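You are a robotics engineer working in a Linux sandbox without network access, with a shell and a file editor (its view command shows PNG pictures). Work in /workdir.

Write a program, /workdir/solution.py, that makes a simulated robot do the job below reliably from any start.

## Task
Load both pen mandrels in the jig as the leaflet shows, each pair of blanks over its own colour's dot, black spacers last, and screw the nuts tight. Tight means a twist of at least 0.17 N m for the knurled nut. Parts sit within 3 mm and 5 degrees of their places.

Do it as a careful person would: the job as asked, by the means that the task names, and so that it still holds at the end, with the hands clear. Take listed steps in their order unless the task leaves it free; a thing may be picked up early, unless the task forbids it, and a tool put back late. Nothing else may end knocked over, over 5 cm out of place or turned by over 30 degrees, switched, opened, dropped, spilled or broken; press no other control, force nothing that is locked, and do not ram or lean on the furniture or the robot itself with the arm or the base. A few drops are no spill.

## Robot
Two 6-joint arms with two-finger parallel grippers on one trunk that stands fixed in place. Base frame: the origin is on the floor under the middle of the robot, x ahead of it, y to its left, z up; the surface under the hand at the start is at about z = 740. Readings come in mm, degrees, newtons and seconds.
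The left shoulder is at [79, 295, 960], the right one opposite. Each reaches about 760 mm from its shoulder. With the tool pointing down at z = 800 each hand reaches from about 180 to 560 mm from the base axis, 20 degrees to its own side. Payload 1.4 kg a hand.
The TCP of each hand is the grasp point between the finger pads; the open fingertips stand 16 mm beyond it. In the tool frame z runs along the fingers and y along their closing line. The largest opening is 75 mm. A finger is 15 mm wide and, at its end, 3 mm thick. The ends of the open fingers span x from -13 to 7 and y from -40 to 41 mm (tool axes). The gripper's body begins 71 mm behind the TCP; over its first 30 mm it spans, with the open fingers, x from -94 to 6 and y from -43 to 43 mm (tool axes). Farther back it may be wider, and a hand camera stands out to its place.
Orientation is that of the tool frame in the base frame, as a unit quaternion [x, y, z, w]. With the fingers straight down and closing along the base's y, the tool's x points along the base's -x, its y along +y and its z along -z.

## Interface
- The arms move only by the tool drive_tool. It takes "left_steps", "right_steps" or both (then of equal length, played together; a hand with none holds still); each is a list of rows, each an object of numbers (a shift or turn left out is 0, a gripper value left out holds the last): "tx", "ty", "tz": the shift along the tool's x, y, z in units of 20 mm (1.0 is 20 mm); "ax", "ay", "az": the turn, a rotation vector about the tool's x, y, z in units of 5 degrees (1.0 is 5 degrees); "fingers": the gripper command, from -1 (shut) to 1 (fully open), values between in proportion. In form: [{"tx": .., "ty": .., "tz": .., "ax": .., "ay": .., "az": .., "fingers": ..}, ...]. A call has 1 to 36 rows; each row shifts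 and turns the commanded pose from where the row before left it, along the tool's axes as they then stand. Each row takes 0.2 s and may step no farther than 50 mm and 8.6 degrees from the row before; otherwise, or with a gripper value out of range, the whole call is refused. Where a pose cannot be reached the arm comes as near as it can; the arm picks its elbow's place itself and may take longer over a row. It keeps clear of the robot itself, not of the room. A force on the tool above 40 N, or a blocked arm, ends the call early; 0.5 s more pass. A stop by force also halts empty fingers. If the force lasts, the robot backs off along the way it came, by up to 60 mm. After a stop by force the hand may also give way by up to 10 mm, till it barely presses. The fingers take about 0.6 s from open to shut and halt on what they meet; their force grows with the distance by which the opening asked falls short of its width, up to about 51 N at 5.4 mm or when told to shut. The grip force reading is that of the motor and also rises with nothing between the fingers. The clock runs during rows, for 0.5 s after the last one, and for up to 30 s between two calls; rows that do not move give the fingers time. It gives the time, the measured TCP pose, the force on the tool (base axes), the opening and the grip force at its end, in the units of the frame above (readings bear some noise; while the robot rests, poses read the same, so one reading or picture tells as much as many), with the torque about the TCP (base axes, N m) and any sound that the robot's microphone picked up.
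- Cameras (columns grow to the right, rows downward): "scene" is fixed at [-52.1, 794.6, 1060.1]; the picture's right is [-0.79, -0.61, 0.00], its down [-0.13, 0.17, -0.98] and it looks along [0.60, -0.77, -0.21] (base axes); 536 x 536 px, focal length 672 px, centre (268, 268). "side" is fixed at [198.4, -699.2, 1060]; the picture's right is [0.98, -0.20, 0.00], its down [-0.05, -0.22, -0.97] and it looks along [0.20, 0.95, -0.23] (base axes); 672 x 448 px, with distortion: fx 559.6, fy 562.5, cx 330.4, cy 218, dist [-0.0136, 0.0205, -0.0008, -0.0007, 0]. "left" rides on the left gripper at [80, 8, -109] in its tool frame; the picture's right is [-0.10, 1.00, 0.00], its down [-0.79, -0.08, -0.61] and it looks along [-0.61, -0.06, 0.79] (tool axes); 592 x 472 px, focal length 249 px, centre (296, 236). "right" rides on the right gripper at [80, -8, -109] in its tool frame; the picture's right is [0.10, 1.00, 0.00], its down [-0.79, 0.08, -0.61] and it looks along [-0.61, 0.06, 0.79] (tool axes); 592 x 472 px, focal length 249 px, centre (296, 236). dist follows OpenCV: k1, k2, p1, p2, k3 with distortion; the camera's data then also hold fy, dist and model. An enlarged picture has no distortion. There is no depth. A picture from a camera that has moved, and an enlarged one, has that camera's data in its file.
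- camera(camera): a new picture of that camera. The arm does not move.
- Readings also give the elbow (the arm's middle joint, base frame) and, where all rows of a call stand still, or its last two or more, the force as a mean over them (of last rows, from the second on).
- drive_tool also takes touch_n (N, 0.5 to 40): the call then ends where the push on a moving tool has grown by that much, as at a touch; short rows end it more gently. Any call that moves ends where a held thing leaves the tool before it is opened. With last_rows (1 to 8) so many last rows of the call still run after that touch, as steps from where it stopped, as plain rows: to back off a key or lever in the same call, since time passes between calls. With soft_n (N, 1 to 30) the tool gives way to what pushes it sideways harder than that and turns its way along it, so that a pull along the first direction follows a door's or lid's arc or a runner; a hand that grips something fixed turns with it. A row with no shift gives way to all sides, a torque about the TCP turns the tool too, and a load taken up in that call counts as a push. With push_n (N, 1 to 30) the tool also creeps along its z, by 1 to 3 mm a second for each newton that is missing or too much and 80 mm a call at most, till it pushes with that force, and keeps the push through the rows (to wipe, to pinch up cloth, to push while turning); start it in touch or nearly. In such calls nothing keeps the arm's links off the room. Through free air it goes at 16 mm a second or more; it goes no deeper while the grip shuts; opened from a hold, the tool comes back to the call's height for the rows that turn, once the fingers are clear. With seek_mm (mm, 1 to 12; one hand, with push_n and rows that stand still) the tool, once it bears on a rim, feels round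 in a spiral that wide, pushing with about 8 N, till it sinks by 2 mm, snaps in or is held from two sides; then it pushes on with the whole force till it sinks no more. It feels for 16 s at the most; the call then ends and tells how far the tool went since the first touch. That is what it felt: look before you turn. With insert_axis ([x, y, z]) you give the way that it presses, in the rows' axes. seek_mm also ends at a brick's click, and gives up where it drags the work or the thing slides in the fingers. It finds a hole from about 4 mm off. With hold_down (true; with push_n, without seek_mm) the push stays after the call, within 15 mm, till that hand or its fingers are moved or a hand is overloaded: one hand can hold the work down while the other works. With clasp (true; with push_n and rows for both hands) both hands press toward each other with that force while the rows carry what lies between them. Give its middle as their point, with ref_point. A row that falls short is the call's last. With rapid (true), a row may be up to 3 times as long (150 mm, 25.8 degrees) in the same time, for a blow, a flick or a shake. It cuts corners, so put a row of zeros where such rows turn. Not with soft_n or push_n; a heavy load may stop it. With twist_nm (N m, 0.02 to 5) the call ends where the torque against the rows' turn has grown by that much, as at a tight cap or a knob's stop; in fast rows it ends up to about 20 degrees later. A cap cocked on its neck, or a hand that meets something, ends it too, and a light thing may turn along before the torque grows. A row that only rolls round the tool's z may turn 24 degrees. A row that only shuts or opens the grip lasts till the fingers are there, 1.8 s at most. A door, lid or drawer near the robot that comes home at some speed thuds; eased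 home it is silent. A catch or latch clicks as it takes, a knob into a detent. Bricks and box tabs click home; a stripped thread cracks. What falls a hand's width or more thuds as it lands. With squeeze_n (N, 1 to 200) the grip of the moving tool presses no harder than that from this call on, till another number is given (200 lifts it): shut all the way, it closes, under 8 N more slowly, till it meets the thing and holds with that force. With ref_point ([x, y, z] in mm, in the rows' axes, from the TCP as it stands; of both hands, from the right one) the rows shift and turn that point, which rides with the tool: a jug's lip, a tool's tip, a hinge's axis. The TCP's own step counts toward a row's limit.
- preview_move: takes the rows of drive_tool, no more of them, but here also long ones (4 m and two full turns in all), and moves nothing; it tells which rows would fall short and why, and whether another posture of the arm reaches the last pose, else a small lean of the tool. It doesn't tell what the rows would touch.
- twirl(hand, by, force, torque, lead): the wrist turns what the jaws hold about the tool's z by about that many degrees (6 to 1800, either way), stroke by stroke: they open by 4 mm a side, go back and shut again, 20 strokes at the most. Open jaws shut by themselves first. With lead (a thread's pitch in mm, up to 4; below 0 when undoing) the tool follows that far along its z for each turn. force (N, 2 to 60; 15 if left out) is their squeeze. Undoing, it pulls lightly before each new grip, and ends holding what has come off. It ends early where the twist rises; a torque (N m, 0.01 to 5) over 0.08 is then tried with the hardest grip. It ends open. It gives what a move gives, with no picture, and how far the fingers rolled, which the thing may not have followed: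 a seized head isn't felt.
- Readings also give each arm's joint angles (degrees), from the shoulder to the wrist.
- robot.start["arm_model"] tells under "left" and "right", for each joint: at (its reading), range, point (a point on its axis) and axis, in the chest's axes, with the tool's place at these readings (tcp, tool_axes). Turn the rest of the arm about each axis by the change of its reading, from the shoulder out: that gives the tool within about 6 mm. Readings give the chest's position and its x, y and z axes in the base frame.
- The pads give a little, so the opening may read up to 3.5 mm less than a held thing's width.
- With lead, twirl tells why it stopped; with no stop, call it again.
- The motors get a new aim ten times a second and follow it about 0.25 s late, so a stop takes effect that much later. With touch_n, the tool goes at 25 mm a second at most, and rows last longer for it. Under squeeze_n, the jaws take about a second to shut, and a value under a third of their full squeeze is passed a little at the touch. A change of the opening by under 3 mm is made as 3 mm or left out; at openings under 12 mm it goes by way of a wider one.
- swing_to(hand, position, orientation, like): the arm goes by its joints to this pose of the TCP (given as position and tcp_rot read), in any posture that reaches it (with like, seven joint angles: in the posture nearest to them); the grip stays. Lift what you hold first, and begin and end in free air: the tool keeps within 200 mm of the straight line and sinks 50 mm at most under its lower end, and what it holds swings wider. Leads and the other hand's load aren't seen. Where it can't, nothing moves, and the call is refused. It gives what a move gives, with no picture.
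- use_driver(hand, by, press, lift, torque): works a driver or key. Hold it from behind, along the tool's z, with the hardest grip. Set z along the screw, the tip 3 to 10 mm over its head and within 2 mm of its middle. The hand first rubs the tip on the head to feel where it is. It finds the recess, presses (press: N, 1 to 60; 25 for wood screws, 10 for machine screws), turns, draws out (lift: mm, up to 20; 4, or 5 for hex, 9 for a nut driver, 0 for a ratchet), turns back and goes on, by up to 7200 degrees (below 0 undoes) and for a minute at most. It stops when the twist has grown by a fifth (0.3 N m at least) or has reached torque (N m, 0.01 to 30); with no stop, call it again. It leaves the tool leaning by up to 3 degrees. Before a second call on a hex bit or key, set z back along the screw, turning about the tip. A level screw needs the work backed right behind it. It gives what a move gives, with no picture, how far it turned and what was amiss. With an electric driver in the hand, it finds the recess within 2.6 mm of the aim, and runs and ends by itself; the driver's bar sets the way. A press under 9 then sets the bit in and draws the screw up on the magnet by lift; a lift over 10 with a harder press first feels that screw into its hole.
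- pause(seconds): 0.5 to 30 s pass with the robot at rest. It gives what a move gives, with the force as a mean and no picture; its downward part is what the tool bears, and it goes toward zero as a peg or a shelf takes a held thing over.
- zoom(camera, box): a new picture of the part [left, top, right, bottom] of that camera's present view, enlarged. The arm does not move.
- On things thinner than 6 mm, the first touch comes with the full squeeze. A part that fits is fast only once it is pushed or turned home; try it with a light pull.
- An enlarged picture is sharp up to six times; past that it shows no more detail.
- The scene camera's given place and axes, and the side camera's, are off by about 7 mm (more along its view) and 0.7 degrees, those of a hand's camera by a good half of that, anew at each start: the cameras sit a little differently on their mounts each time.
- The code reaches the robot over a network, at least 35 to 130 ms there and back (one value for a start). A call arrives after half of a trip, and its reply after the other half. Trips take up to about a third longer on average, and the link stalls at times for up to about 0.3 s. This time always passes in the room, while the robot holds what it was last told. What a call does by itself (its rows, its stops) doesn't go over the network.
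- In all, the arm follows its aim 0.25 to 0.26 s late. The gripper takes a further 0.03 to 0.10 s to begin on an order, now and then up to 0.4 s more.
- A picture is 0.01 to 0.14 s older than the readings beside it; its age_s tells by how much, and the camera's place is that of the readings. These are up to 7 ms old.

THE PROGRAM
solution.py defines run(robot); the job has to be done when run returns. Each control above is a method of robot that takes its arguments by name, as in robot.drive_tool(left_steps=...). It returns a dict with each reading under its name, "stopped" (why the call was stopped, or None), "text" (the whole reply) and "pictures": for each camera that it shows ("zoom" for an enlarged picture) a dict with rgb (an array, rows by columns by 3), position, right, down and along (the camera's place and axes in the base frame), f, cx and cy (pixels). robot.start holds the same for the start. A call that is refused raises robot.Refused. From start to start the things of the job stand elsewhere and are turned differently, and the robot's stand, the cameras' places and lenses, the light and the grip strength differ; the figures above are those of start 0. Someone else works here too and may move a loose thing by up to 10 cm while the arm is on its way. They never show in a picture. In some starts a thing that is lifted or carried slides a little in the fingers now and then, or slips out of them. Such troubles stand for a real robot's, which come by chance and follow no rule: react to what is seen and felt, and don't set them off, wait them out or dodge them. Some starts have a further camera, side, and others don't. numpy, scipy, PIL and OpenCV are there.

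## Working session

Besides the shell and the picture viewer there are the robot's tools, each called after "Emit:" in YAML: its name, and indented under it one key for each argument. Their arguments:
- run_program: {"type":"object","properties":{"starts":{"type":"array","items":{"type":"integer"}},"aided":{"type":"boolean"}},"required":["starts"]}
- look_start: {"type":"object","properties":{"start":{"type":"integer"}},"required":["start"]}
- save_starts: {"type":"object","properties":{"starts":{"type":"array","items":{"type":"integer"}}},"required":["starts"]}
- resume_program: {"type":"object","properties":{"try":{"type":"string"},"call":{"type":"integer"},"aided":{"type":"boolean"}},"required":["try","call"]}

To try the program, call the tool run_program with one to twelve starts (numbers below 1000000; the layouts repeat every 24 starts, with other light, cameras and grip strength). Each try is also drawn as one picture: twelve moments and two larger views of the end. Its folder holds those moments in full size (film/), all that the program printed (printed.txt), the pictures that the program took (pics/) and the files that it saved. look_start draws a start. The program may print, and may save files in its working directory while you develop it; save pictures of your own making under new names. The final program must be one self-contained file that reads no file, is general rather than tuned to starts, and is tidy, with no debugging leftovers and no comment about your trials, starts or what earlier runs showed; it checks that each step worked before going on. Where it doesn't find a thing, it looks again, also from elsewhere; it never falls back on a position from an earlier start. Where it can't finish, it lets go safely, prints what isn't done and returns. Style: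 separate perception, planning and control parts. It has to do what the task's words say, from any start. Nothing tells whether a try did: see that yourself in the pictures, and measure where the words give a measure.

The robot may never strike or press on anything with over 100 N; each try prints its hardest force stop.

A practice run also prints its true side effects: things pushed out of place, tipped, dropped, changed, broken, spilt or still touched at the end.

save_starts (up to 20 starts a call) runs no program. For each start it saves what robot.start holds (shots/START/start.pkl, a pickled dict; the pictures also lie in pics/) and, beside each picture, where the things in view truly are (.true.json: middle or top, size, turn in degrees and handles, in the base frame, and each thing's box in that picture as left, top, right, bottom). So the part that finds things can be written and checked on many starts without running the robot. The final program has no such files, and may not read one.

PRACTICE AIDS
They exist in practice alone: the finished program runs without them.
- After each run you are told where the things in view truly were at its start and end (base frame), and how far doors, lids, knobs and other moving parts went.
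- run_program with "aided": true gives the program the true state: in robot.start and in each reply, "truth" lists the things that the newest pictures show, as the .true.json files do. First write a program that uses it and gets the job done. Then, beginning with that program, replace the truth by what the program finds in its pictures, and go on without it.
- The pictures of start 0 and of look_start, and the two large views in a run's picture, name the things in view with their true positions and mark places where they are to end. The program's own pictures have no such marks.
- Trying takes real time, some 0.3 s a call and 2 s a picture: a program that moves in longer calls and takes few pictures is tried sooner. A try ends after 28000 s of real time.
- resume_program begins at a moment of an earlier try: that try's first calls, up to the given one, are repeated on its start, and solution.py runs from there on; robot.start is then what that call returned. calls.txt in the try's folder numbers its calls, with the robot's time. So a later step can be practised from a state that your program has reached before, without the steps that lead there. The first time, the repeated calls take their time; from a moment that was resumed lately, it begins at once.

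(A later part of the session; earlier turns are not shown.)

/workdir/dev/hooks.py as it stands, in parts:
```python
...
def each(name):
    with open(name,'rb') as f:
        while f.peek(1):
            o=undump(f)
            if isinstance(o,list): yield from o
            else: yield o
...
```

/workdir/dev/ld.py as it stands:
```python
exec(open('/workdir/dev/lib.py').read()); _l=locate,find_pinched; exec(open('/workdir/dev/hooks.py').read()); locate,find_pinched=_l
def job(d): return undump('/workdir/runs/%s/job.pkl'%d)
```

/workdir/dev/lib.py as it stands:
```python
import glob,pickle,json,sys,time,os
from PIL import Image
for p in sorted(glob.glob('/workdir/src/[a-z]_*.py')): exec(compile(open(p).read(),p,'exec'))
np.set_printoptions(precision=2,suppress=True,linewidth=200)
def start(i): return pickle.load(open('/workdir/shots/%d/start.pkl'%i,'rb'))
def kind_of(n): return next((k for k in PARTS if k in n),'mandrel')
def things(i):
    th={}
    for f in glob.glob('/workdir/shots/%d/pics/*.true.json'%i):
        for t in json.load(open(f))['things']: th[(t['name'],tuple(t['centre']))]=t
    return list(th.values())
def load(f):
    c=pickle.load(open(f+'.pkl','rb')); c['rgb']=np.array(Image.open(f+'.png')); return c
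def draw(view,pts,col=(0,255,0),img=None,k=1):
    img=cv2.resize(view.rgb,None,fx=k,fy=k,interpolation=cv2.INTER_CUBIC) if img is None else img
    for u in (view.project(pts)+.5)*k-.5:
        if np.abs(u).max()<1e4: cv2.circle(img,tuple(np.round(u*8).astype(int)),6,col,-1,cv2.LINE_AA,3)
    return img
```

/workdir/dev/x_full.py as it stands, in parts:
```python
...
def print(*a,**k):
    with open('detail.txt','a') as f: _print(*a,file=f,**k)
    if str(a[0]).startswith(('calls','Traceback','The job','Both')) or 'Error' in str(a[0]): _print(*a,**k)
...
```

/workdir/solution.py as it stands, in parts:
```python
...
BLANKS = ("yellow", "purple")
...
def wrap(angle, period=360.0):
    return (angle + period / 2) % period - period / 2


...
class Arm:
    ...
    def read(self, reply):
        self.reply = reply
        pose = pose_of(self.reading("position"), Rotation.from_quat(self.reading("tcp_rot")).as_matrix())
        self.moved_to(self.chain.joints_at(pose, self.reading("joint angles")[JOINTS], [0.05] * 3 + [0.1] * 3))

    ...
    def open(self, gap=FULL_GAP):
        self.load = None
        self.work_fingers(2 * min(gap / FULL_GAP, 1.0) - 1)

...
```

Emit:
run_program:
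  starts: [192,193,194,195,196,197,198,199,200,201,202,203]

```text
start 192: the program ran to its end; ended at 1906 s after 1012 calls; force stops 0; side effects: none; picture: runs/073_start192/film.png
truly, at the start (base frame, mm): pen mandrel middle [486.0, 350.0, 871.0], turned -90.0 degrees; steel bushing middle [390.0, 17.0, 745.0], turned -148.0 degrees; purple pen blank middle [404.0, 116.0, 765.0], turned -113.0 degrees; brass bushing middle [403.0, -38.0, 746.0], turned -87.0 degrees; purple pen blank middle [300.0, 341.0, 765.0], turned -142.0 degrees; steel bushing middle [318.0, -14.0, 745.0], turned 45.0 degrees; black spacer middle [289.0, -52.0, 748.0], turned -99.0 degrees; pen mandrel middle [554.0, 350.0, 871.0], turned -90.0 degrees; steel bushing middle [366.0, -24.0, 745.0], turned 74.0 degrees; yellow pen blank middle [395.0, 262.0, 765.0], turned 150.0 degrees; brass bushing middle [395.0, 177.0, 746.0], turned -77.0 degrees; yellow pen blank middle [338.0, 39.0, 765.0], turned -7.0 degrees; steel bushing middle [334.0, 80.0, 745.0], turned -108.0 degrees; black spacer middle [454.0, -39.0, 748.0], turned -95.0 degrees; knurled nut middle [298.0, -175.0, 745.0], turned 119.0 degrees; knurled nut middle [407.0, -80.0, 745.0], turned -141.0 degrees
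truly, at the end (base frame, mm): pen mandrel middle [490.0, 45.0, 871.0], turned -154.0 degrees; steel bushing middle [490.0, 155.0, 952.0], turned -134.0 degrees; purple pen blank middle [490.0, 155.0, 860.0], turned -91.0 degrees; brass bushing middle [490.0, 155.0, 891.0], turned -61.0 degrees; purple pen blank middle [490.0, 155.0, 922.0], turned -89.0 degrees; steel bushing middle [490.0, 45.0, 952.0], turned 59.0 degrees; black spacer middle [490.0, 45.0, 966.0], turned -85.0 degrees; pen mandrel middle [490.0, 155.0, 870.0], turned -94.0 degrees; steel bushing middle [490.0, 155.0, 829.0], turned 43.0 degrees; yellow pen blank middle [490.0, 45.0, 922.0], turned 88.0 degrees; brass bushing middle [490.0, 45.0, 891.0], turned -100.0 degrees; yellow pen blank middle [490.0, 45.0, 860.0], turned -2.0 degrees; steel bushing middle [490.0, 45.0, 829.0], turned -60.0 degrees; black spacer middle [490.0, 155.0, 966.0], turned -98.0 degrees; knurled nut middle [490.0, 155.0, 979.0], turned 174.0 degrees; knurled nut middle [490.0, 45.0, 979.0], turned -142.0 degrees
Trying again: there is no place from which to see the socket.
Setback: the left arm was stopped: stopped in row 6 (left hand): the held thing left the tool; the commanded pose is now the measured one.
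Setback: the left arm was stopped: stopped in row 12 (left hand): the held thing left the tool; the commanded pose is now the measured one.
Both mandrels are loaded and their nuts are tight.

start 193: the program ran to its end; ended at 1925 s after 1003 calls; force stops 0; side effects: none; picture: runs/073_start193/film.png
truly, at the start (base frame, mm): pen mandrel middle [486.0, 250.0, 871.0], turned -90.0 degrees; steel bushing middle [405.0, -113.0, 745.0], turned -97.0 degrees; purple pen blank middle [593.0, 15.0, 765.0], turned -11.0 degrees; brass bushing middle [404.0, -44.0, 746.0], turned -16.0 degrees; purple pen blank middle [385.0, 221.0, 765.0], turned -44.0 degrees; steel bushing middle [393.0, 95.0, 745.0], turned 90.0 degrees; black spacer middle [444.0, -259.0, 748.0], turned 51.0 degrees; pen mandrel middle [554.0, 250.0, 871.0], turned -90.0 degrees; steel bushing middle [303.0, -62.0, 745.0], turned -12.0 degrees; yellow pen blank middle [444.0, -153.0, 765.0], turned 100.0 degrees; brass bushing middle [344.0, -154.0, 746.0], turned -153.0 degrees; yellow pen blank middle [405.0, 56.0, 765.0], turned -41.0 degrees; steel bushing middle [578.0, -23.0, 745.0], turned -145.0 degrees; black spacer middle [386.0, -186.0, 748.0], turned 126.0 degrees; knurled nut middle [435.0, -208.0, 745.0], turned -114.0 degrees; knurled nut middle [281.0, -286.0, 745.0], turned 158.0 degrees
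truly, at the end (base frame, mm): pen mandrel middle [490.0, 55.0, 870.0], turned -94.0 degrees; steel bushing middle [490.0, -55.0, 829.0], turned -85.0 degrees; purple pen blank middle [490.0, 55.0, 922.0], turned 0.0 degrees; brass bushing middle [490.0, 55.0, 891.0], turned -13.0 degrees; purple pen blank middle [490.0, 55.0, 860.0], turned 1.0 degrees; steel bushing middle [490.0, 55.0, 952.0], turned 81.0 degrees; black spacer middle [490.0, 55.0, 966.0], turned 64.0 degrees; pen mandrel middle [490.0, -55.0, 871.0], turned -154.0 degrees; steel bushing middle [490.0, 55.0, 829.0], turned 14.0 degrees; yellow pen blank middle [490.0, -55.0, 922.0], turned 92.0 degrees; brass bushing middle [490.0, -55.0, 891.0], turned -174.0 degrees; yellow pen blank middle [490.0, -55.0, 860.0], turned -87.0 degrees; steel bushing middle [490.0, -55.0, 952.0], turned 159.0 degrees; black spacer middle [490.0, -55.0, 966.0], turned 123.0 degrees; knurled nut middle [490.0, -55.0, 979.0], turned -99.0 degrees; knurled nut middle [490.0, 55.0, 979.0], turned -168.0 degrees
Both mandrels are loaded and their nuts are tight.

start 194: the program ran to its end; ended at 1999 s after 1010 calls; force stops 0; side effects: none; picture: runs/073_start194/film.png
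truly, at the start (base frame, mm): pen mandrel middle [436.0, 250.0, 871.0], turned -90.0 degrees; steel bushing middle [307.0, -233.0, 745.0], turned -101.0 degrees; purple pen blank middle [306.0, 3.0, 765.0], turned -99.0 degrees; brass bushing middle [552.0, 95.0, 746.0], turned -155.0 degrees; purple pen blank middle [369.0, 164.0, 765.0], turned -127.0 degrees; steel bushing middle [313.0, 54.0, 745.0], turned 170.0 degrees; black spacer middle [245.0, -204.0, 748.0], turned 44.0 degrees; pen mandrel middle [504.0, 250.0, 871.0], turned -90.0 degrees; steel bushing middle [597.0, -10.0, 745.0], turned 73.0 degrees; yellow pen blank middle [236.0, 222.0, 765.0], turned 7.0 degrees; brass bushing middle [429.0, -140.0, 746.0], turned -136.0 degrees; yellow pen blank middle [295.0, 164.0, 765.0], turned 106.0 degrees; steel bushing middle [523.0, -44.0, 745.0], turned 120.0 degrees; black spacer middle [351.0, -213.0, 748.0], turned 166.0 degrees; knurled nut middle [308.0, -171.0, 745.0], turned -172.0 degrees; knurled nut middle [559.0, -227.0, 745.0], turned -99.0 degrees
truly, at the end (base frame, mm): pen mandrel middle [440.0, -55.0, 871.0], turned -154.0 degrees; steel bushing middle [440.0, 55.0, 829.0], turned -66.0 degrees; purple pen blank middle [440.0, 55.0, 922.0], turned -1.0 degrees; brass bushing middle [440.0, -55.0, 891.0], turned -122.0 degrees; purple pen blank middle [440.0, 55.0, 860.0], turned -90.0 degrees; steel bushing middle [440.0, -55.0, 829.0], turned 175.0 degrees; black spacer middle [440.0, -55.0, 966.0], turned 77.0 degrees; pen mandrel middle [440.0, 55.0, 871.0], turned -153.0 degrees; steel bushing middle [440.0, -55.0, 952.0], turned 55.0 degrees; yellow pen blank middle [440.0, -55.0, 860.0], turned -88.0 degrees; brass bushing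 middle [440.0, 55.0, 891.0], turned -113.0 degrees; yellow pen blank middle [440.0, -55.0, 922.0], turned 0.0 degrees; steel bushing middle [440.0, 55.0, 952.0], turned 67.0 degrees; black spacer middle [440.0, 55.0, 966.0], turned 152.0 degrees; knurled nut middle [440.0, 55.0, 979.0], turned -137.0 degrees; knurled nut middle [440.0, -55.0, 979.0], turned -70.0 degrees
Setback: the brass is not seen where it should be.
Both mandrels are loaded and their nuts are tight.

start 195: the program ran to its end; ended at 1972 s after 992 calls; force stops 0; side effects: none; picture: runs/073_start195/film.png
truly, at the start (base frame, mm): pen mandrel middle [486.0, 200.0, 871.0], turned -90.0 degrees; steel bushing middle [608.0, -273.0, 745.0], turned 39.0 degrees; purple pen blank middle [623.0, 215.0, 765.0], turned -19.0 degrees; brass bushing middle [594.0, 17.0, 746.0], turned -144.0 degrees; purple pen blank middle [522.0, 105.0, 765.0], turned -113.0 degrees; steel bushing middle [398.0, -51.0, 745.0], turned 32.0 degrees; black spacer middle [369.0, -306.0, 748.0], turned -65.0 degrees; pen mandrel middle [554.0, 200.0, 871.0], turned -90.0 degrees; steel bushing middle [634.0, 51.0, 745.0], turned -38.0 degrees; yellow pen blank middle [390.0, -98.0, 765.0], turned 171.0 degrees; brass bushing middle [276.0, -91.0, 746.0], turned -77.0 degrees; yellow pen blank middle [316.0, 188.0, 765.0], turned 6.0 degrees; steel bushing middle [441.0, -263.0, 745.0], turned 129.0 degrees; black spacer middle [569.0, -230.0, 748.0], turned 178.0 degrees; knurled nut middle [306.0, -232.0, 745.0], turned 23.0 degrees; knurled nut middle [423.0, -214.0, 745.0], turned 133.0 degrees
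truly, at the end (base frame, mm): pen mandrel middle [490.0, 5.0, 870.0], turned -93.0 degrees; steel bushing middle [490.0, -105.0, 952.0], turned 67.0 degrees; purple pen blank middle [490.0, 5.0, 922.0], turned 2.0 degrees; brass bushing middle [490.0, -105.0, 891.0], turned -147.0 degrees; purple pen blank middle [490.0, 5.0, 860.0], turned -87.0 degrees; steel bushing middle [490.0, 5.0, 829.0], turned 42.0 degrees; black spacer middle [490.0, -105.0, 966.0], turned -51.0 degrees; pen mandrel middle [490.0, -105.0, 871.0], turned -154.0 degrees; steel bushing middle [490.0, 5.0, 952.0], turned -59.0 degrees; yellow pen blank middle [490.0, -105.0, 922.0], turned -179.0 degrees; brass bushing middle [490.0, 5.0, 891.0], turned -53.0 degrees; yellow pen blank middle [490.0, -105.0, 860.0], turned -89.0 degrees; steel bushing middle [490.0, -105.0, 829.0], turned 137.0 degrees; black spacer middle [490.0, 5.0, 966.0], turned -139.0 degrees; knurled nut middle [490.0, 5.0, 979.0], turned 29.0 degrees; knurled nut middle [490.0, -105.0, 979.0], turned 139.0 degrees
Setback: the steel is not seen where it should be.
Both mandrels are loaded and their nuts are tight.

start 196: the program ran to its end; ended at 1756 s after 947 calls; force stops 0; side effects: none; picture: runs/073_start196/film.png
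truly, at the start (base frame, mm): pen mandrel middle [626.0, -202.0, 871.0], turned -135.0 degrees; steel bushing middle [580.0, -424.0, 745.0], turned -26.0 degrees; purple pen blank middle [337.0, -336.0, 765.0], turned -70.0 degrees; brass bushing middle [433.0, -528.0, 746.0], turned 165.0 degrees; purple pen blank middle [396.0, -169.0, 765.0], turned -123.0 degrees; steel bushing middle [306.0, -609.0, 745.0], turned -179.0 degrees; black spacer middle [241.0, -305.0, 748.0], turned -176.0 degrees; pen mandrel middle [675.0, -250.0, 871.0], turned -135.0 degrees; steel bushing middle [354.0, -463.0, 745.0], turned -74.0 degrees; yellow pen blank middle [395.0, -575.0, 765.0], turned 126.0 degrees; brass bushing middle [421.0, -265.0, 746.0], turned -164.0 degrees; yellow pen blank middle [423.0, -124.0, 765.0], turned 116.0 degrees; steel bushing middle [334.0, -491.0, 745.0], turned -65.0 degrees; black spacer middle [354.0, -292.0, 748.0], turned -80.0 degrees; knurled nut middle [301.0, -549.0, 745.0], turned -99.0 degrees; knurled nut middle [493.0, -462.0, 745.0], turned 28.0 degrees
truly, at the end (base frame, mm): pen mandrel middle [491.0, -343.0, 870.0], turned -139.0 degrees; steel bushing middle [414.0, -421.0, 952.0], turned -108.0 degrees; purple pen blank middle [491.0, -343.0, 922.0], turned -43.0 degrees; brass bushing middle [414.0, -421.0, 891.0], turned 165.0 degrees; purple pen blank middle [491.0, -343.0, 860.0], turned 136.0 degrees; steel bushing middle [491.0, -343.0, 829.0], turned -142.0 degrees; black spacer middle [414.0, -421.0, 966.0], turned -139.0 degrees; pen mandrel middle [414.0, -421.0, 870.0], turned -138.0 degrees; steel bushing middle [491.0, -343.0, 952.0], turned -54.0 degrees; yellow pen blank middle [414.0, -421.0,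 860.0], turned 135.0 degrees; brass bushing middle [491.0, -343.0, 891.0], turned 176.0 degrees; yellow pen blank middle [414.0, -421.0, 922.0], turned 44.0 degrees; steel bushing middle [413.0, -421.0, 829.0], turned -45.0 degrees; black spacer middle [491.0, -343.0, 966.0], turned -59.0 degrees; knurled nut middle [491.0, -343.0, 979.0], turned -51.0 degrees; knurled nut middle [414.0, -421.0, 979.0], turned -31.0 degrees
Both mandrels are loaded and their nuts are tight.

start 197: the program ran to its end; ended at 2077 s after 1026 calls; force stops 0; side effects: none; picture: runs/073_start197/film.png
truly, at the start (base frame, mm): pen mandrel middle [486.0, 200.0, 871.0], turned -90.0 degrees; steel bushing middle [592.0, -183.0, 745.0], turned -151.0 degrees; purple pen blank middle [324.0, -73.0, 765.0], turned 102.0 degrees; brass bushing middle [387.0, -93.0, 746.0], turned -80.0 degrees; purple pen blank middle [413.0, 134.0, 765.0], turned 61.0 degrees; steel bushing middle [573.0, 30.0, 745.0], turned 22.0 degrees; black spacer middle [336.0, -294.0, 748.0], turned 31.0 degrees; pen mandrel middle [554.0, 200.0, 871.0], turned -90.0 degrees; steel bushing middle [399.0, 22.0, 745.0], turned -27.0 degrees; yellow pen blank middle [325.0, 201.0, 765.0], turned 143.0 degrees; brass bushing middle [366.0, -39.0, 746.0], turned -163.0 degrees; yellow pen blank middle [547.0, 278.0, 765.0], turned 120.0 degrees; steel bushing middle [470.0, -206.0, 745.0], turned 174.0 degrees; black spacer middle [294.0, -115.0, 748.0], turned 64.0 degrees; knurled nut middle [427.0, -306.0, 745.0], turned -51.0 degrees; knurled nut middle [584.0, -109.0, 745.0], turned 103.0 degrees
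truly, at the end (base frame, mm): pen mandrel middle [490.0, 5.0, 871.0], turned -93.0 degrees; steel bushing middle [490.0, -105.0, 952.0], turned -147.0 degrees; purple pen blank middle [490.0, 5.0, 922.0], turned -175.0 degrees; brass bushing middle [490.0, -105.0, 891.0], turned -82.0 degrees; purple pen blank middle [490.0, 5.0, 860.0], turned 93.0 degrees; steel bushing middle [490.0, 5.0, 952.0], turned 61.0 degrees; black spacer middle [490.0, -105.0, 966.0], turned 87.0 degrees; pen mandrel middle [490.0, -105.0, 871.0], turned -154.0 degrees; steel bushing middle [490.0, 5.0, 829.0], turned 1.0 degrees; yellow pen blank middle [490.0, -105.0, 860.0], turned 90.0 degrees; brass bushing middle [490.0, 5.0, 891.0], turned -140.0 degrees; yellow pen blank middle [490.0, -105.0, 922.0], turned -89.0 degrees; steel bushing middle [490.0, -105.0, 829.0], turned 168.0 degrees; black spacer middle [490.0, 5.0, 966.0], turned 93.0 degrees; knurled nut middle [490.0, -105.0, 979.0], turned -17.0 degrees; knurled nut middle [490.0, 5.0, 979.0], turned 42.0 degrees
Setback: the brass is not seen where it should be.
Both mandrels are loaded and their nuts are tight.

start 198: the program ran to its end; ended at 2049 s after 1077 calls; force stops 0; side effects: none; picture: runs/073_start198/film.png
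truly, at the start (base frame, mm): pen mandrel middle [486.0, 200.0, 871.0], turned -90.0 degrees; steel bushing middle [524.0, 82.0, 745.0], turned 88.0 degrees; purple pen blank middle [477.0, 96.0, 765.0], turned 114.0 degrees; brass bushing middle [502.0, -295.0, 746.0], turned -108.0 degrees; purple pen blank middle [567.0, 129.0, 765.0], turned 46.0 degrees; steel bushing middle [618.0, -116.0, 745.0], turned 176.0 degrees; black spacer middle [363.0, -209.0, 748.0], turned 107.0 degrees; pen mandrel middle [554.0, 200.0, 871.0], turned -90.0 degrees; steel bushing middle [648.0, -231.0, 745.0], turned 158.0 degrees; yellow pen blank middle [297.0, -7.0, 765.0], turned -131.0 degrees; brass bushing middle [576.0, -170.0, 746.0], turned -72.0 degrees; yellow pen blank middle [423.0, 245.0, 765.0], turned -94.0 degrees; steel bushing middle [417.0, -174.0, 745.0], turned -51.0 degrees; black spacer middle [584.0, -41.0, 748.0], turned 139.0 degrees; knurled nut middle [362.0, -141.0, 745.0], turned 120.0 degrees; knurled nut middle [394.0, -55.0, 745.0], turned 96.0 degrees
truly, at the end (base frame, mm): pen mandrel middle [490.0, 5.0, 871.0], turned -94.0 degrees; steel bushing middle [490.0, 5.0, 952.0], turned 61.0 degrees; purple pen blank middle [490.0, 5.0, 860.0], turned 92.0 degrees; brass bushing middle [490.0, -105.0, 891.0], turned -97.0 degrees; purple pen blank middle [490.0, 5.0, 922.0], turned 88.0 degrees; steel bushing middle [490.0, 5.0, 829.0], turned 169.0 degrees; black spacer middle [490.0, 5.0, 966.0], turned 118.0 degrees; pen mandrel middle [490.0, -105.0, 871.0], turned -153.0 degrees; steel bushing middle [490.0, -105.0, 952.0], turned 171.0 degrees; yellow pen blank middle [490.0, -105.0, 860.0], turned -175.0 degrees; brass bushing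 middle [490.0, 5.0, 891.0], turned -78.0 degrees; yellow pen blank middle [490.0, -105.0, 922.0], turned 3.0 degrees; steel bushing middle [490.0, -105.0, 829.0], turned -62.0 degrees; black spacer middle [490.0, -105.0, 966.0], turned 94.0 degrees; knurled nut middle [490.0, -105.0, 979.0], turned 111.0 degrees; knurled nut middle [490.0, 5.0, 979.0], turned 94.0 degrees
Both mandrels are loaded and their nuts are tight.

start 199: the program ran to its end; ended at 2481 s after 1396 calls; force stops 0; side effects: none; picture: runs/073_start199/film.png
truly, at the start (base frame, mm): pen mandrel middle [436.0, 200.0, 871.0], turned -90.0 degrees; steel bushing middle [564.0, -232.0, 745.0], turned 40.0 degrees; purple pen blank middle [298.0, 67.0, 765.0], turned 80.0 degrees; brass bushing middle [528.0, 49.0, 746.0], turned 37.0 degrees; purple pen blank middle [341.0, -163.0, 765.0], turned -99.0 degrees; steel bushing middle [248.0, 154.0, 745.0], turned 144.0 degrees; black spacer middle [351.0, -307.0, 748.0], turned 100.0 degrees; pen mandrel middle [504.0, 200.0, 871.0], turned -90.0 degrees; steel bushing middle [299.0, -27.0, 745.0], turned -40.0 degrees; yellow pen blank middle [293.0, 114.0, 765.0], turned 123.0 degrees; brass bushing middle [304.0, -302.0, 746.0], turned -123.0 degrees; yellow pen blank middle [544.0, -20.0, 765.0], turned 178.0 degrees; steel bushing middle [286.0, -78.0, 745.0], turned -7.0 degrees; black spacer middle [352.0, -119.0, 748.0], turned 58.0 degrees; knurled nut middle [258.0, -118.0, 745.0], turned 78.0 degrees; knurled nut middle [523.0, -178.0, 745.0], turned 153.0 degrees
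truly, at the end (base frame, mm): pen mandrel middle [440.0, -105.0, 871.0], turned -154.0 degrees; steel bushing middle [440.0, -105.0, 829.0], turned 53.0 degrees; purple pen blank middle [440.0, 5.0, 860.0], turned 0.0 degrees; brass bushing middle [440.0, -105.0, 891.0], turned 84.0 degrees; purple pen blank middle [440.0, 5.0, 922.0], turned -179.0 degrees; steel bushing middle [440.0, -105.0, 952.0], turned 90.0 degrees; black spacer middle [440.0, -105.0, 966.0], turned 92.0 degrees; pen mandrel middle [440.0, 5.0, 870.0], turned -154.0 degrees; steel bushing middle [440.0, 5.0, 952.0], turned -53.0 degrees; yellow pen blank middle [440.0, -105.0, 860.0], turned 0.0 degrees; brass bushing middle [440.0, 5.0, 891.0], turned -170.0 degrees; yellow pen blank middle [440.0, -105.0, 922.0], turned 90.0 degrees; steel bushing middle [440.0, 5.0, 829.0], turned 18.0 degrees; black spacer middle [440.0, 5.0, 966.0], turned 62.0 degrees; knurled nut middle [440.0, 5.0, 979.0], turned 119.0 degrees; knurled nut middle [440.0, -105.0, 979.0], turned 175.0 degrees
Both mandrels are loaded and their nuts are tight.

start 200: the program ran to its end; ended at 2161 s after 1091 calls; force stops 0; side effects: none; picture: runs/073_start200/film.png
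truly, at the start (base frame, mm): pen mandrel middle [486.0, 300.0, 871.0], turned -90.0 degrees; steel bushing middle [415.0, -154.0, 745.0], turned 14.0 degrees; purple pen blank middle [299.0, 263.0, 765.0], turned 109.0 degrees; brass bushing middle [389.0, -201.0, 746.0], turned 128.0 degrees; purple pen blank middle [367.0, 84.0, 765.0], turned -121.0 degrees; steel bushing middle [574.0, 25.0, 745.0], turned 9.0 degrees; black spacer middle [296.0, -88.0, 748.0], turned 74.0 degrees; pen mandrel middle [554.0, 300.0, 871.0], turned -90.0 degrees; steel bushing middle [311.0, 155.0, 745.0], turned -104.0 degrees; yellow pen blank middle [508.0, 229.0, 765.0], turned 141.0 degrees; brass bushing middle [271.0, 113.0, 746.0], turned 21.0 degrees; yellow pen blank middle [456.0, 208.0, 765.0], turned 169.0 degrees; steel bushing middle [429.0, -66.0, 745.0], turned 129.0 degrees; black spacer middle [568.0, 125.0, 748.0], turned 112.0 degrees; knurled nut middle [498.0, -192.0, 745.0], turned -93.0 degrees; knurled nut middle [453.0, -125.0, 745.0], turned 83.0 degrees
truly, at the end (base frame, mm): pen mandrel middle [490.0, 105.0, 870.0], turned -94.0 degrees; steel bushing middle [490.0, -5.0, 829.0], turned 26.0 degrees; purple pen blank middle [490.0, 105.0, 922.0], turned 178.0 degrees; brass bushing middle [490.0, -5.0, 891.0], turned 141.0 degrees; purple pen blank middle [490.0, 105.0, 860.0], turned -89.0 degrees; steel bushing middle [490.0, 105.0, 829.0], turned 49.0 degrees; black spacer middle [490.0, 105.0, 966.0], turned 101.0 degrees; pen mandrel middle [490.0, -5.0, 871.0], turned -154.0 degrees; steel bushing middle [490.0, 105.0, 952.0], turned -75.0 degrees; yellow pen blank middle [490.0, -5.0, 860.0], turned -177.0 degrees; brass bushing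 middle [490.0, 105.0, 891.0], turned 85.0 degrees; yellow pen blank middle [490.0, -5.0, 922.0], turned -179.0 degrees; steel bushing middle [490.0, -5.0, 952.0], turned 116.0 degrees; black spacer middle [490.0, -4.0, 966.0], turned 121.0 degrees; knurled nut middle [490.0, -5.0, 979.0], turned -72.0 degrees; knurled nut middle [490.0, 105.0, 979.0], turned 120.0 degrees
Both mandrels are loaded and their nuts are tight.

start 201: the program ran to its end; ended at 1952 s after 1023 calls; force stops 0; side effects: none; picture: runs/073_start201/film.png
truly, at the start (base frame, mm): pen mandrel middle [486.0, 200.0, 871.0], turned -90.0 degrees; steel bushing middle [600.0, -50.0, 745.0], turned -65.0 degrees; purple pen blank middle [630.0, 288.0, 765.0], turned -79.0 degrees; brass bushing middle [530.0, -274.0, 746.0], turned -96.0 degrees; purple pen blank middle [320.0, 12.0, 765.0], turned 105.0 degrees; steel bushing middle [344.0, -29.0, 745.0], turned 119.0 degrees; black spacer middle [323.0, -230.0, 748.0], turned 116.0 degrees; pen mandrel middle [554.0, 200.0, 871.0], turned -90.0 degrees; steel bushing middle [295.0, -193.0, 745.0], turned 23.0 degrees; yellow pen blank middle [289.0, 149.0, 765.0], turned -87.0 degrees; brass bushing middle [408.0, 60.0, 746.0], turned 108.0 degrees; yellow pen blank middle [391.0, 246.0, 765.0], turned 153.0 degrees; steel bushing middle [373.0, -72.0, 745.0], turned 36.0 degrees; black spacer middle [561.0, 21.0, 748.0], turned -34.0 degrees; knurled nut middle [379.0, -139.0, 745.0], turned 88.0 degrees; knurled nut middle [675.0, -243.0, 745.0], turned -64.0 degrees
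truly, at the end (base frame, mm): pen mandrel middle [490.0, 5.0, 870.0], turned -94.0 degrees; steel bushing middle [490.0, -105.0, 829.0], turned -110.0 degrees; purple pen blank middle [490.0, 5.0, 922.0], turned -91.0 degrees; brass bushing middle [490.0, 5.0, 891.0], turned -80.0 degrees; purple pen blank middle [490.0, 5.0, 860.0], turned 0.0 degrees; steel bushing middle [490.0, -105.0, 952.0], turned 92.0 degrees; black spacer middle [490.0, -105.0, 966.0], turned 77.0 degrees; pen mandrel middle [490.0, -105.0, 870.0], turned -154.0 degrees; steel bushing middle [490.0, 5.0, 952.0], turned 33.0 degrees; yellow pen blank middle [490.0, -105.0, 860.0], turned -178.0 degrees; brass bushing middle [490.0, -105.0, 891.0], turned 83.0 degrees; yellow pen blank middle [490.0, -105.0, 922.0], turned 90.0 degrees; steel bushing middle [490.0, 5.0, 829.0], turned 33.0 degrees; black spacer middle [490.0, 5.0, 966.0], turned -63.0 degrees; knurled nut middle [490.0, -105.0, 979.0], turned 90.0 degrees; knurled nut middle [490.0, 5.0, 979.0], turned -53.0 degrees
Both mandrels are loaded and their nuts are tight.

start 202: the program ran to its end; ended at 1980 s after 1031 calls; force stops 0; side effects: none; picture: runs/073_start202/film.png
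truly, at the start (base frame, mm): pen mandrel middle [536.0, 300.0, 871.0], turned -90.0 degrees; steel bushing middle [412.0, -55.0, 745.0], turned 156.0 degrees; purple pen blank middle [390.0, 221.0, 765.0], turned -135.0 degrees; brass bushing middle [491.0, -121.0, 746.0], turned -13.0 degrees; purple pen blank middle [439.0, 343.0, 765.0], turned 117.0 degrees; steel bushing middle [397.0, -133.0, 745.0], turned -35.0 degrees; black spacer middle [458.0, -78.0, 748.0], turned -97.0 degrees; pen mandrel middle [604.0, 300.0, 871.0], turned -90.0 degrees; steel bushing middle [415.0, -16.0, 745.0], turned 154.0 degrees; yellow pen blank middle [381.0, 106.0, 765.0], turned -117.0 degrees; brass bushing middle [362.0, -123.0, 746.0], turned 67.0 degrees; yellow pen blank middle [377.0, 313.0, 765.0], turned -174.0 degrees; steel bushing middle [603.0, -93.0, 745.0], turned -145.0 degrees; black spacer middle [631.0, 54.0, 748.0], turned 119.0 degrees; knurled nut middle [434.0, -210.0, 745.0], turned -6.0 degrees; knurled nut middle [548.0, 211.0, 745.0], turned -123.0 degrees
truly, at the end (base frame, mm): pen mandrel middle [540.0, 105.0, 871.0], turned -94.0 degrees; steel bushing middle [540.0, -5.0, 829.0], turned -176.0 degrees; purple pen blank middle [540.0, 105.0, 860.0], turned -87.0 degrees; brass bushing middle [540.0, -5.0, 891.0], turned 8.0 degrees; purple pen blank middle [540.0, 105.0, 922.0], turned 90.0 degrees; steel bushing middle [540.0, 105.0, 952.0], turned -1.0 degrees; black spacer middle [540.0, -5.0, 966.0], turned -5.0 degrees; pen mandrel middle [540.0, -5.0, 871.0], turned -153.0 degrees; steel bushing middle [540.0, 105.0, 829.0], turned 175.0 degrees; yellow pen blank middle [540.0, -5.0, 860.0], turned -81.0 degrees; brass bushing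 middle [540.0, 105.0, 891.0], turned 89.0 degrees; yellow pen blank middle [540.0, -5.0, 922.0], turned -79.0 degrees; steel bushing middle [540.0, -5.0, 952.0], turned -49.0 degrees; black spacer middle [540.0, 105.0, 966.0], turned 154.0 degrees; knurled nut middle [540.0, -5.0, 979.0], turned -19.0 degrees; knurled nut middle [540.0, 105.0, 979.0], turned -157.0 degrees
Both mandrels are loaded and their nuts are tight.

start 203: the program ran to its end; ended at 1851 s after 913 calls; force stops 0; side effects: none; picture: runs/073_start203/film.png
truly, at the start (base frame, mm): pen mandrel middle [436.0, 250.0, 871.0], turned -90.0 degrees; steel bushing middle [569.0, -19.0, 745.0], turned -83.0 degrees; purple pen blank middle [304.0, -138.0, 765.0], turned -109.0 degrees; brass bushing middle [232.0, -175.0, 746.0], turned -163.0 degrees; purple pen blank middle [504.0, 359.0, 765.0], turned 124.0 degrees; steel bushing middle [344.0, -231.0, 745.0], turned -106.0 degrees; black spacer middle [402.0, -216.0, 748.0], turned -76.0 degrees; pen mandrel middle [504.0, 250.0, 871.0], turned -90.0 degrees; steel bushing middle [360.0, 213.0, 745.0], turned -87.0 degrees; yellow pen blank middle [576.0, 324.0, 765.0], turned 21.0 degrees; brass bushing middle [330.0, -75.0, 746.0], turned 177.0 degrees; yellow pen blank middle [321.0, -16.0, 765.0], turned -30.0 degrees; steel bushing middle [490.0, -196.0, 745.0], turned 123.0 degrees; black spacer middle [531.0, -67.0, 748.0], turned -29.0 degrees; knurled nut middle [368.0, -122.0, 745.0], turned -87.0 degrees; knurled nut middle [595.0, -115.0, 745.0], turned -150.0 degrees
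truly, at the end (base frame, mm): pen mandrel middle [440.0, -55.0, 870.0], turned -154.0 degrees; steel bushing middle [440.0, 55.0, 952.0], turned -111.0 degrees; purple pen blank middle [440.0, 55.0, 860.0], turned 1.0 degrees; brass bushing middle [440.0, -55.0, 891.0], turned -128.0 degrees; purple pen blank middle [440.0, 55.0, 922.0], turned 92.0 degrees; steel bushing middle [440.0, -55.0, 952.0], turned -115.0 degrees; black spacer middle [440.0, -55.0, 966.0], turned -64.0 degrees; pen mandrel middle [440.0, 55.0, 870.0], turned -154.0 degrees; steel bushing middle [440.0, 55.0, 829.0], turned -102.0 degrees; yellow pen blank middle [440.0, -55.0, 922.0], turned 90.0 degrees; brass bushing middle [440.0, 55.0, 891.0], turned -147.0 degrees; yellow pen blank middle [440.0, -55.0, 860.0], turned -89.0 degrees; steel bushing middle [440.0, -55.0, 829.0], turned 133.0 degrees; black spacer middle [440.0, 55.0, 966.0], turned -57.0 degrees; knurled nut middle [440.0, -55.0, 979.0], turned -68.0 degrees; knurled nut middle [440.0, 55.0, 979.0], turned -143.0 degrees
Both mandrels are loaded and their nuts are tight.
```

```bash
cd /workdir; cp -r src /tmp/src_073; cp solution.py /tmp/solution_073.py; cat > /tmp/t1.py <<'E'
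exec(open('/workdir/dev/ld.py').read())
for d in ('072_start178','072_start191'):
    J=job(d); w=J.world
    print(d,'jig',w.jig.at.round(),round(w.jig.yaw,1))
    for s in w.stacks:
        print(s.colour,[(b.kind,b.at.round(),round(wrap(b.yaw-w.jig.yaw,90),1)) for b in s.bodies if b.kind in BLANKS])
E
python3 /tmp/t1.py; cat dev/hooks.py | head -60; cat dev/x_full.py | head -80
```

```text
072_start178 jig [549.  65. 741.] 1.0
purple [('purple', array([546., 122., 836.]), np.float64(3.9)), ('purple', array([546., 122., 898.]), np.float64(6.4))]
yellow [('yellow', array([548.,  12., 836.]), np.float64(6.9)), ('yellow', array([548.,  12., 898.]), np.float64(6.4))]
072_start191 jig [541.  48. 740.] -0.0
purple [('purple', array([542., 103., 835.]), np.float64(6.5)), ('purple', array([542., 103., 897.]), np.float64(5.6))]
yellow [('yellow', array([543.,   1., 836.]), np.float64(7.6)), ('yellow', array([543.,   1., 898.]), np.float64(6.8))]
import pickle, os, time, io, glob, traceback, json
from PIL import Image
np.set_printoptions(precision=2,suppress=True,linewidth=200)
class Counter:
    def __init__(s,robot): s.__dict__.update(robot=robot,n=0,start=robot.start,Refused=robot.Refused,t=robot.start['time_s'],truth=robot.start.get('truth'),last=robot.start)
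    def __getattr__(s,k):
        f=getattr(s.robot,k)
        def g(*a,**kw):
            s.n+=1; r=f(*a,**kw); s.t=r.get('time_s',s.t)
            if 'left_position' in r:
                s.last=r; h='left' if 'left_steps' in kw or kw.get('hand')=='left' else 'right'; rows=kw.get(h+'_steps',())
                if k!='camera': open('readings.txt','a').write('%d %.1f %s %s n%d %s p%s F%s T%s gap %.1f g %.0f %s %s\n'%(s.n,s.t,k[:5],h[0],len(rows),{a:b for a,b in kw.items() if a in('rapid','twist_nm','squeeze_n','touch_n','soft_n','push_n')} or '',np.round(r[h+'_position'],1),np.round(r[h+'_wrist_force'],0),np.round(r[h+'_torque'],2),r[h+'_finger_gap'],r[h+'_gripper_force'],r.get('stopped') or '',{a:b for a,b in r.items() if not a.startswith(('left','right','chest')) and a not in('text','pictures','time_s','stopped','truth')} or ''))
            if any('out of reach' in q for q in r) or 'short' in r.get('text',''): open('readings.txt','a').write('TEXT '+r['text'][:900].replace('\n',' | ')+'\n')
            if r.get('truth'): s.truth=r['truth']
            return r
        return g
NAMES=('Fix','Body','View','Shot','Chain','World','Arm','Survey','Job','Transfer','Grip','Stack','Worker','Lookout')
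class P(pickle.Pickler):
    def persistent_id(s,o):
        if type(o).__name__=='Counter': return 'robot'
        if type(o).__name__=='function' and o.__name__ in globals(): return o.__name__
        if isinstance(o,type) and o.__name__ in NAMES : return o.__name__
    def reducer_override(s,o):
        if type(o).__name__ in NAMES and not isinstance(o,type):
            import copyreg
            d={k:v for k,v in o.__dict__.items() if k!='edges'}
            if 'rgb' in d: d['rgb']=cv2.imencode('.png',d['rgb'])[1].tobytes()
            return copyreg._reconstructor,(type(o),object,None),d
        return NotImplemented
def dump(o,name):
    with open(name,'wb') as f: P(f).dump(o)
def append(o,name):
    with open(name,'ab') as f: P(f).dump(o)
def each(name):
    with open(name,'rb') as f:
        while f.peek(1):
            o=undump(f)
            if isinstance(o,list): yield from o
            else: yield o
def undump(name,robot=None):
    class U(pickle.Unpickler):
        def persistent_load(s,k): return robot if k=='robot' else globals()[k]
    def setstate(s,d):
        s.__dict__.update(d)
        if isinstance(s.rgb,bytes): s.rgb=cv2.imdecode(np.frombuffer(s.rgb,np.uint8),-1)
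    View.__setstate__=setstate
    return U(open(name,'rb') if isinstance(name,str) else name).load()
VERBOSE=[1]; LOG=[]; SEEN=[0]
def _wrap():
    global locate,find_pinched
    g,t,l,fp=Arm.glide,Arm.tap,locate,find_pinched
    def glide(s,way,*a,**k):
        b=s.joints; g(s,way,*a,**k); LOG.append(('glide',s.side,b,np.array(way),s.aim,s.joints,s.chain.loads(s.joints),s.load.kind if s.load else None,s.bias(s.joints)))
    def tap(s,w):
        b=s.joints; st=s.stiction.copy(); t(s,w); LOG.append(('tap',s.side,b,w,st,s.joints,s.chain.loads(b),s.load.kind if s.load else None,s.bias(s.joints)))
    def loc(body,view,*a,**k): return show(l(body,view,*a,**k),body,view,a,k)
    def pin(body,p,h,view,*a): return show(fp(body,p,h,view,*a),body,view,(p,h,*a),{'pinched':1})
    def show(f,body,view,a,k):
        if os.getcwd().count('/runs/') or os.path.exists('pics'):
            img=view.rgb.copy()
VERBOSE[0]=0
_print=print
def print(*a,**k):
    with open('detail.txt','a') as f: _print(*a,file=f,**k)
    if str(a[0]).startswith(('calls','Traceback','The job','Both')) or 'Error' in str(a[0]): _print(*a,**k)
_take,_screw,_step,_review=Job.take,Worker.screw_down,Job.step,Survey.review
def take(s,T):
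    r=T.arm.robot; print('  >',T.body.kind,T.body.at[:2].round(),T.arm.side[0],'tilt',T.grip.tilt,'lean',T.grip.lean,'askew',T.grip.askew,'az',T.taking,T.leaving,'cost %.1f'%T.cost,T.goal.at[:2] if isinstance(T.goal,Body) else T.goal and T.goal.colour,'call',r.n,'see',SEEN[0],'t %.0f'%r.t); _take(s,T)
def screw_down(s,*a):
    r=s.arm.robot; print('  > screw',s.arm.side[0],a[1].tilt,a[2],'call',r.n,'see',SEEN[0],'t %.0f'%r.t); _screw(s,*a)
SETB=[0]
def step(s):
    try: _step(s)
    except (Trouble,Hopeless):
        SETB[0]+=1; r=s.arms[0].robot; print('   !%d'%SETB[0],' '.join(f.name for f in traceback.extract_tb(__import__('sys').exc_info()[2])[2:]),'call',r.n,'see',SEEN[0],'gap',[a.gap for a in s.arms]); snap(r,'setback%d'%SETB[0]); raise
NSHOT=[0]; _strays=Survey.strays
def strays(s,arm,shot,lost):
    NSHOT[0]+=1; r=_strays(s,arm,shot,lost); append(shot,'review%d.pkl'%SETB[0]); return r
Survey.strays=strays
def review(s,*a):
    NSHOT[0]=0
    try: _review(s,*a)
    finally:
        print('   review',NSHOT[0],[(b.kind,b.middle.round(),bool(b.lying),round(b.yaw),round(float(b.score),2)) for b in s.world.bodies[-1:]],s.world.missing())
Job.take,Worker.screw_down,Job.step,Survey.review=take,screw_down,step,review
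_run=run
def run(robot):
    robot=Counter(robot); J=[]; init=Job.__init__; t=time.time()
    def keep(s,*a): J.append(s); init(s,*a)
    Job.__init__=keep
    try: _run(robot)
    except Exception: print(traceback.format_exc()[-900:])
    snap(robot,'end')
    dump(J[0],'job.pkl'); dump([l for l in LOG if l[0]!='see'],'log.pkl')
    print('calls',robot.n,'setbacks',SETB[0],'t %.0f'%robot.t,'real %.0f'%(time.time()-t),[len(s.bodies) for s in J[0].world.stacks],[s.tight for s in J[0].world.stacks])
```

```bash
cd /workdir; sed -n 60,90p dev/hooks.py; grep -n "blank at" runs/072_start178/detail.txt | head -0; python3 - <<'E'
exec(open('/workdir/dev/ld.py').read())
for d in ('072_start178','072_start191'):
    out=[]
    for i,x in enumerate(each('/workdir/runs/%s/sees.pkl'%d)):
        f=[y for y in x if isinstance(y,Body)]
        if f and f[0].kind in BLANKS and f[0].at[2]>820 and f[0].at[2]<905:
            v=[y for y in x if isinstance(y,View)]
            print(d,i,[ (b.kind,b.at.round(),round(float(wrap(b.yaw,90)),1),round(float(b.score),2)) for b in f][:2], v[0].eye.round() if v else None)
E
```

```text
            img=view.rgb.copy()
            for u in view.project(contour(f,view.eye,3)[0]):
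                if np.abs(u).max()<1e4: cv2.circle(img,tuple(np.round(u*8).astype(int)),6,(0,255,0),-1,cv2.LINE_AA,3)
            img=np.ascontiguousarray(img[::-1,::-1]); cv2.putText(img,'%s %.2f'%(f.kind,f.score),(5,460),0,.7,(255,0,0),2)
            if VERBOSE[0]: print('  see',SEEN[0]+1,f.kind,f.middle-body.middle,turn_of(f.axes@body.axes.T).round(1),'%.2f'%f.score)
            SEEN[0]+=1; Image.fromarray(img).save('see_%03d.jpg'%SEEN[0],quality=88); v=copy(view); v.forget(); append(('see',SEEN[0],body,f,v,a,k),'sees.pkl')
        return f
    Arm.glide,Arm.tap,locate,find_pinched=glide,tap,loc,pin
_wrap()
def snap(robot,name,cam='scene',box=None):
    p=(robot.zoom(camera=cam,box=box)['pictures']['zoom'] if box else robot.camera(camera=cam)['pictures'][cam]); Image.fromarray(np.asarray(p['rgb'])).save(name+'.png')
def resumed(robot,path):
    """state saved by an earlier try"""
    robot=Counter(robot); return robot,undump('/workdir/runs/'+path,robot)
def draw(view,pts,col=(0,255,0),img=None,k=1):
    img=cv2.resize(view.rgb,None,fx=k,fy=k,interpolation=cv2.INTER_CUBIC) if img is None else img
    for u in (view.project(pts)+.5)*k-.5:
        if np.abs(u).max()<1e4: cv2.circle(img,tuple(np.round(u*8).astype(int)),6,col,-1,cv2.LINE_AA,3)
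    return img
072_start178 563 [('purple', array([546., 123., 836.]), 6.9, 0.82), ('purple', array([546., 122., 836.]), 4.9, 0.84)] [356. 102. 916.]
072_start178 564 [('purple', array([546., 123., 836.]), 4.9, 0.82), ('purple', array([546., 122., 836.]), 4.9, 0.84)] [356. 102. 916.]
072_start178 615 [('yellow', array([547.,  11., 836.]), 6.9, 0.94), ('yellow', array([549.,  12., 837.]), 8.3, 0.97)] [357. -13. 881.]
072_start178 616 [('yellow', array([547.,  11., 836.]), 8.3, 0.94), ('yellow', array([549.,  12., 837.]), 7.9, 0.97)] [357. -13. 881.]
072_start178 684 [('purple', array([545., 122., 898.]), 7.0, 0.95), ('purple', array([546., 122., 898.]), 6.8, 0.96)] [355. 100. 951.]
072_start178 685 [('purple', array([545., 122., 898.]), 6.8, 0.95), ('purple', array([546., 122., 898.]), 6.5, 0.96)] [355.  99. 950.]
072_start178 734 [('yellow', array([547.,  11., 898.]), 6.9, 0.96), ('yellow', array([549.,  11., 899.]), 5.8, 0.94)] [352. -10. 938.]
072_start178 735 [('yellow', array([547.,  11., 898.]), 5.8, 0.96), ('yellow', array([549.,  11., 899.]), 3.0, 0.96)] [351. -10. 938.]
072_start178 736 [('yellow', array([547.,  11., 898.]), 3.0, 0.96), ('yellow', array([549.,  12., 897.]), 6.5, 0.91)] [354. -11. 955.]
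072_start178 737 [('yellow', array([547.,  11., 898.]), 3.0, 0.96), ('yellow', array([549.,  11., 899.]), 6.5, 0.95)] [358.  -9. 952.]
072_start178 916 [('purple', array([546., 122., 899.]), 6.5, 0.95), ('purple', array([546., 122., 898.]), 7.4, 0.71)] [ 364.  190. 1004.]
072_start178 927 [('yellow', array([548.,  12., 898.]), 6.5, 0.96), ('yellow', array([549.,  11., 898.]), 7.4, 0.7)] [379. 109. 992.]
072_start191 211 [('purple', array([541., 102., 835.]), -0.0, 0.0), ('purple', array([551., 108., 836.]), -3.2, 0.41)] [364. 109. 960.]
072_start191 212 [('purple', array([541., 102., 835.]), -0.0, 0.0), ('purple', array([555., 108., 828.]), -13.6, 0.41)] [355. 132. 981.]
072_start191 213 [('purple', array([541., 102., 835.]), -0.0, 0.0), ('purple', array([557.,  97., 826.]), 4.7, 0.46)] [353.  87. 979.]
072_start191 253 [('purple', array([541., 102., 835.]), 5.8, 0.96), ('purple', array([542., 103., 835.]), 6.6, 0.83)] [366.  90. 911.]
072_start191 254 [('purple', array([541., 102., 835.]), 6.6, 0.96), ('purple', array([543., 103., 835.]), 6.5, 0.85)] [365.  90. 911.]
072_start191 306 [('yellow', array([542.,  -7., 835.]), 5.9, 0.95), ('yellow', array([543.,  -8., 835.]), 0.4, 0.98)] [363. -18. 882.]
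072_start191 307 [('yellow', array([542.,  -7., 835.]), 0.4, 0.95), ('yellow', array([543.,  -8., 835.]), 0.2, 0.99)] [363. -18. 882.]
072_start191 308 [('yellow', array([542.,  -7., 835.]), 0.2, 0.95), ('yellow', array([542.,  -8., 834.]), 5.9, 0.99)] [366. -17. 859.]
072_start191 309 [('yellow', array([542.,  -7., 835.]), 0.2, 0.95), ('yellow', array([543.,  -7., 836.]), 7.6, 0.96)] [365. -21. 857.]
072_start191 349 [('purple', array([542., 103., 897.]), 5.9, 0.95), ('purple', array([543., 103., 897.]), 7.7, 0.96)] [365.  89. 952.]
072_start191 350 [('purple', array([542., 103., 897.]), 7.7, 0.95), ('purple', array([543., 103., 897.]), 7.7, 0.97)] [365.  89. 952.]
072_start191 403 [('yellow', array([542.,  -7., 897.]), 5.9, 0.96), ('yellow', array([543.,  -7., 898.]), 4.6, 0.97)] [359. -32. 944.]
072_start191 404 [('yellow', array([542.,  -7., 897.]), 4.6, 0.96), ('yellow', array([543.,  -7., 898.]), 4.6, 0.97)] [359. -32. 944.]
072_start191 477 [('yellow', array([542.,  -9., 897.]), 4.6, 0.96), ('yellow', array([542.,  -7., 898.]), 6.8, 0.76)] [ 386. -108.  998.]
072_start191 491 [('purple', array([542., 103., 897.]), 7.7, 0.95), ('purple', array([542., 103., 897.]), 5.5, 0.69)] [ 376.  168. 1001.]
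```

```bash
cd /workdir; cat dev/x_cont.py; grep -E "^12(1[6-9]|6[5-9]|7[0-2]) " runs/072_start178/readings.txt | cut -c1-200; sed -n '1217,1221p;1267,1271p' runs/072_start178/calls.txt | cut -c1-160
```

```text
def cont(robot,path,before=None):
    robot,J=resumed(robot,path+'/job.pkl'); W=J.world; t=time.time()
    for a in J.arms:
        a.robot=robot; a.read(robot.start); a.aim=a.joints; a.command=a.chain.read_pose(a.joints); a.load=None
    for s in W.stacks: s.threaded=getattr(s,'threaded',s.tight)
    J.worker=None; Survey.run=lambda s:None
    try:
        if before: before(J)
        J.work(); print('Both done')
    except (Hopeless,Trouble) as e: print('The job is not done',e)
    except Exception: print(traceback.format_exc()[-900:])
    J.finish(); snap(robot,'end'); dump(J,'job.pkl'); dump([l for l in LOG if l[0]!='see'],'log.pkl')
    print('calls',robot.n,'setbacks',SETB[0],'t %.0f'%robot.t,'real %.0f'%(time.time()-t),[len(s.bodies) for s in W.stacks],[s.tight for s in W.stacks])
1216 2283.2 drive l n1  p[537.4 106.5 979.5] F[ 2. -3.  0.] T[-0.03  0.01  0.29] gap 22.3 g 58  
1217 2284.4 drive l n2  p[537.9 104.7 980.2] F[ 3. -2.  1.] T[0.03 0.   0.04] gap 46.5 g 0  
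1218 2286.4 drive l n7  p[538.8 102.8 976.4] F[-3.  3. -1.] T[-0.05  0.01 -0.01] gap 46.5 g 0  
1219 2288.7 drive l n8  p[498.4  81.5 976.4] F[ 4. -3.  1.] T[-0.05  0.03 -0.04] gap 46.5 g 0  
1265 2363.5 drive r n12  p[547.1 -17.1 982.7] F[-4. -2. -1.] T[ 0.01 -0.01 -0.08] gap 46.5 g 0  
1266 2365.7 drive r n8  p[517.6 -49.6 985.6] F[2. 2. 0.] T[ 0.    0.06 -0.08] gap 46.5 g 0  
1268 2366.7 swing r n0  p[517.8 -50.  985.7] F[3. 1. 1.] T[-0.01  0.05 -0.04] gap 46.5 g 0  
1269 2373.8 drive r n32  p[ 188.8 -546.2 1052.6] F[ 2. -2.  1.] T[-0.03 -0.01  0.02] gap 46.5 g 0  
1270 2374.8 drive l n2  p[ 214.1  539.1 1057.1] F[1. 1. 1.] T[0.05 0.   0.06] gap 46.5 g 0  
1271 2375.6 swing l n0  p[ 214.3  539.1 1057.4] F[ 1. -0. -0.] T[0.02 0.   0.03] gap 46.5 g 0  
1272 2383.5 drive l n36  p[ 518.1   95.6 1044.6] F[-2.  1.  0.] T[ 0.06  0.07 -0.02] gap 46.5 g 0  
1217 2284.4 s drive_tool
1218 2286.4 s drive_tool
1219 2288.7 s drive_tool
1220 2289.7 s swing_to
1221 2297.6 s drive_tool
1267 2365.8 s zoom
1268 2366.7 s swing_to
1269 2373.8 s drive_tool
1270 2374.8 s drive_tool
1271 2375.6 s swing_to
```

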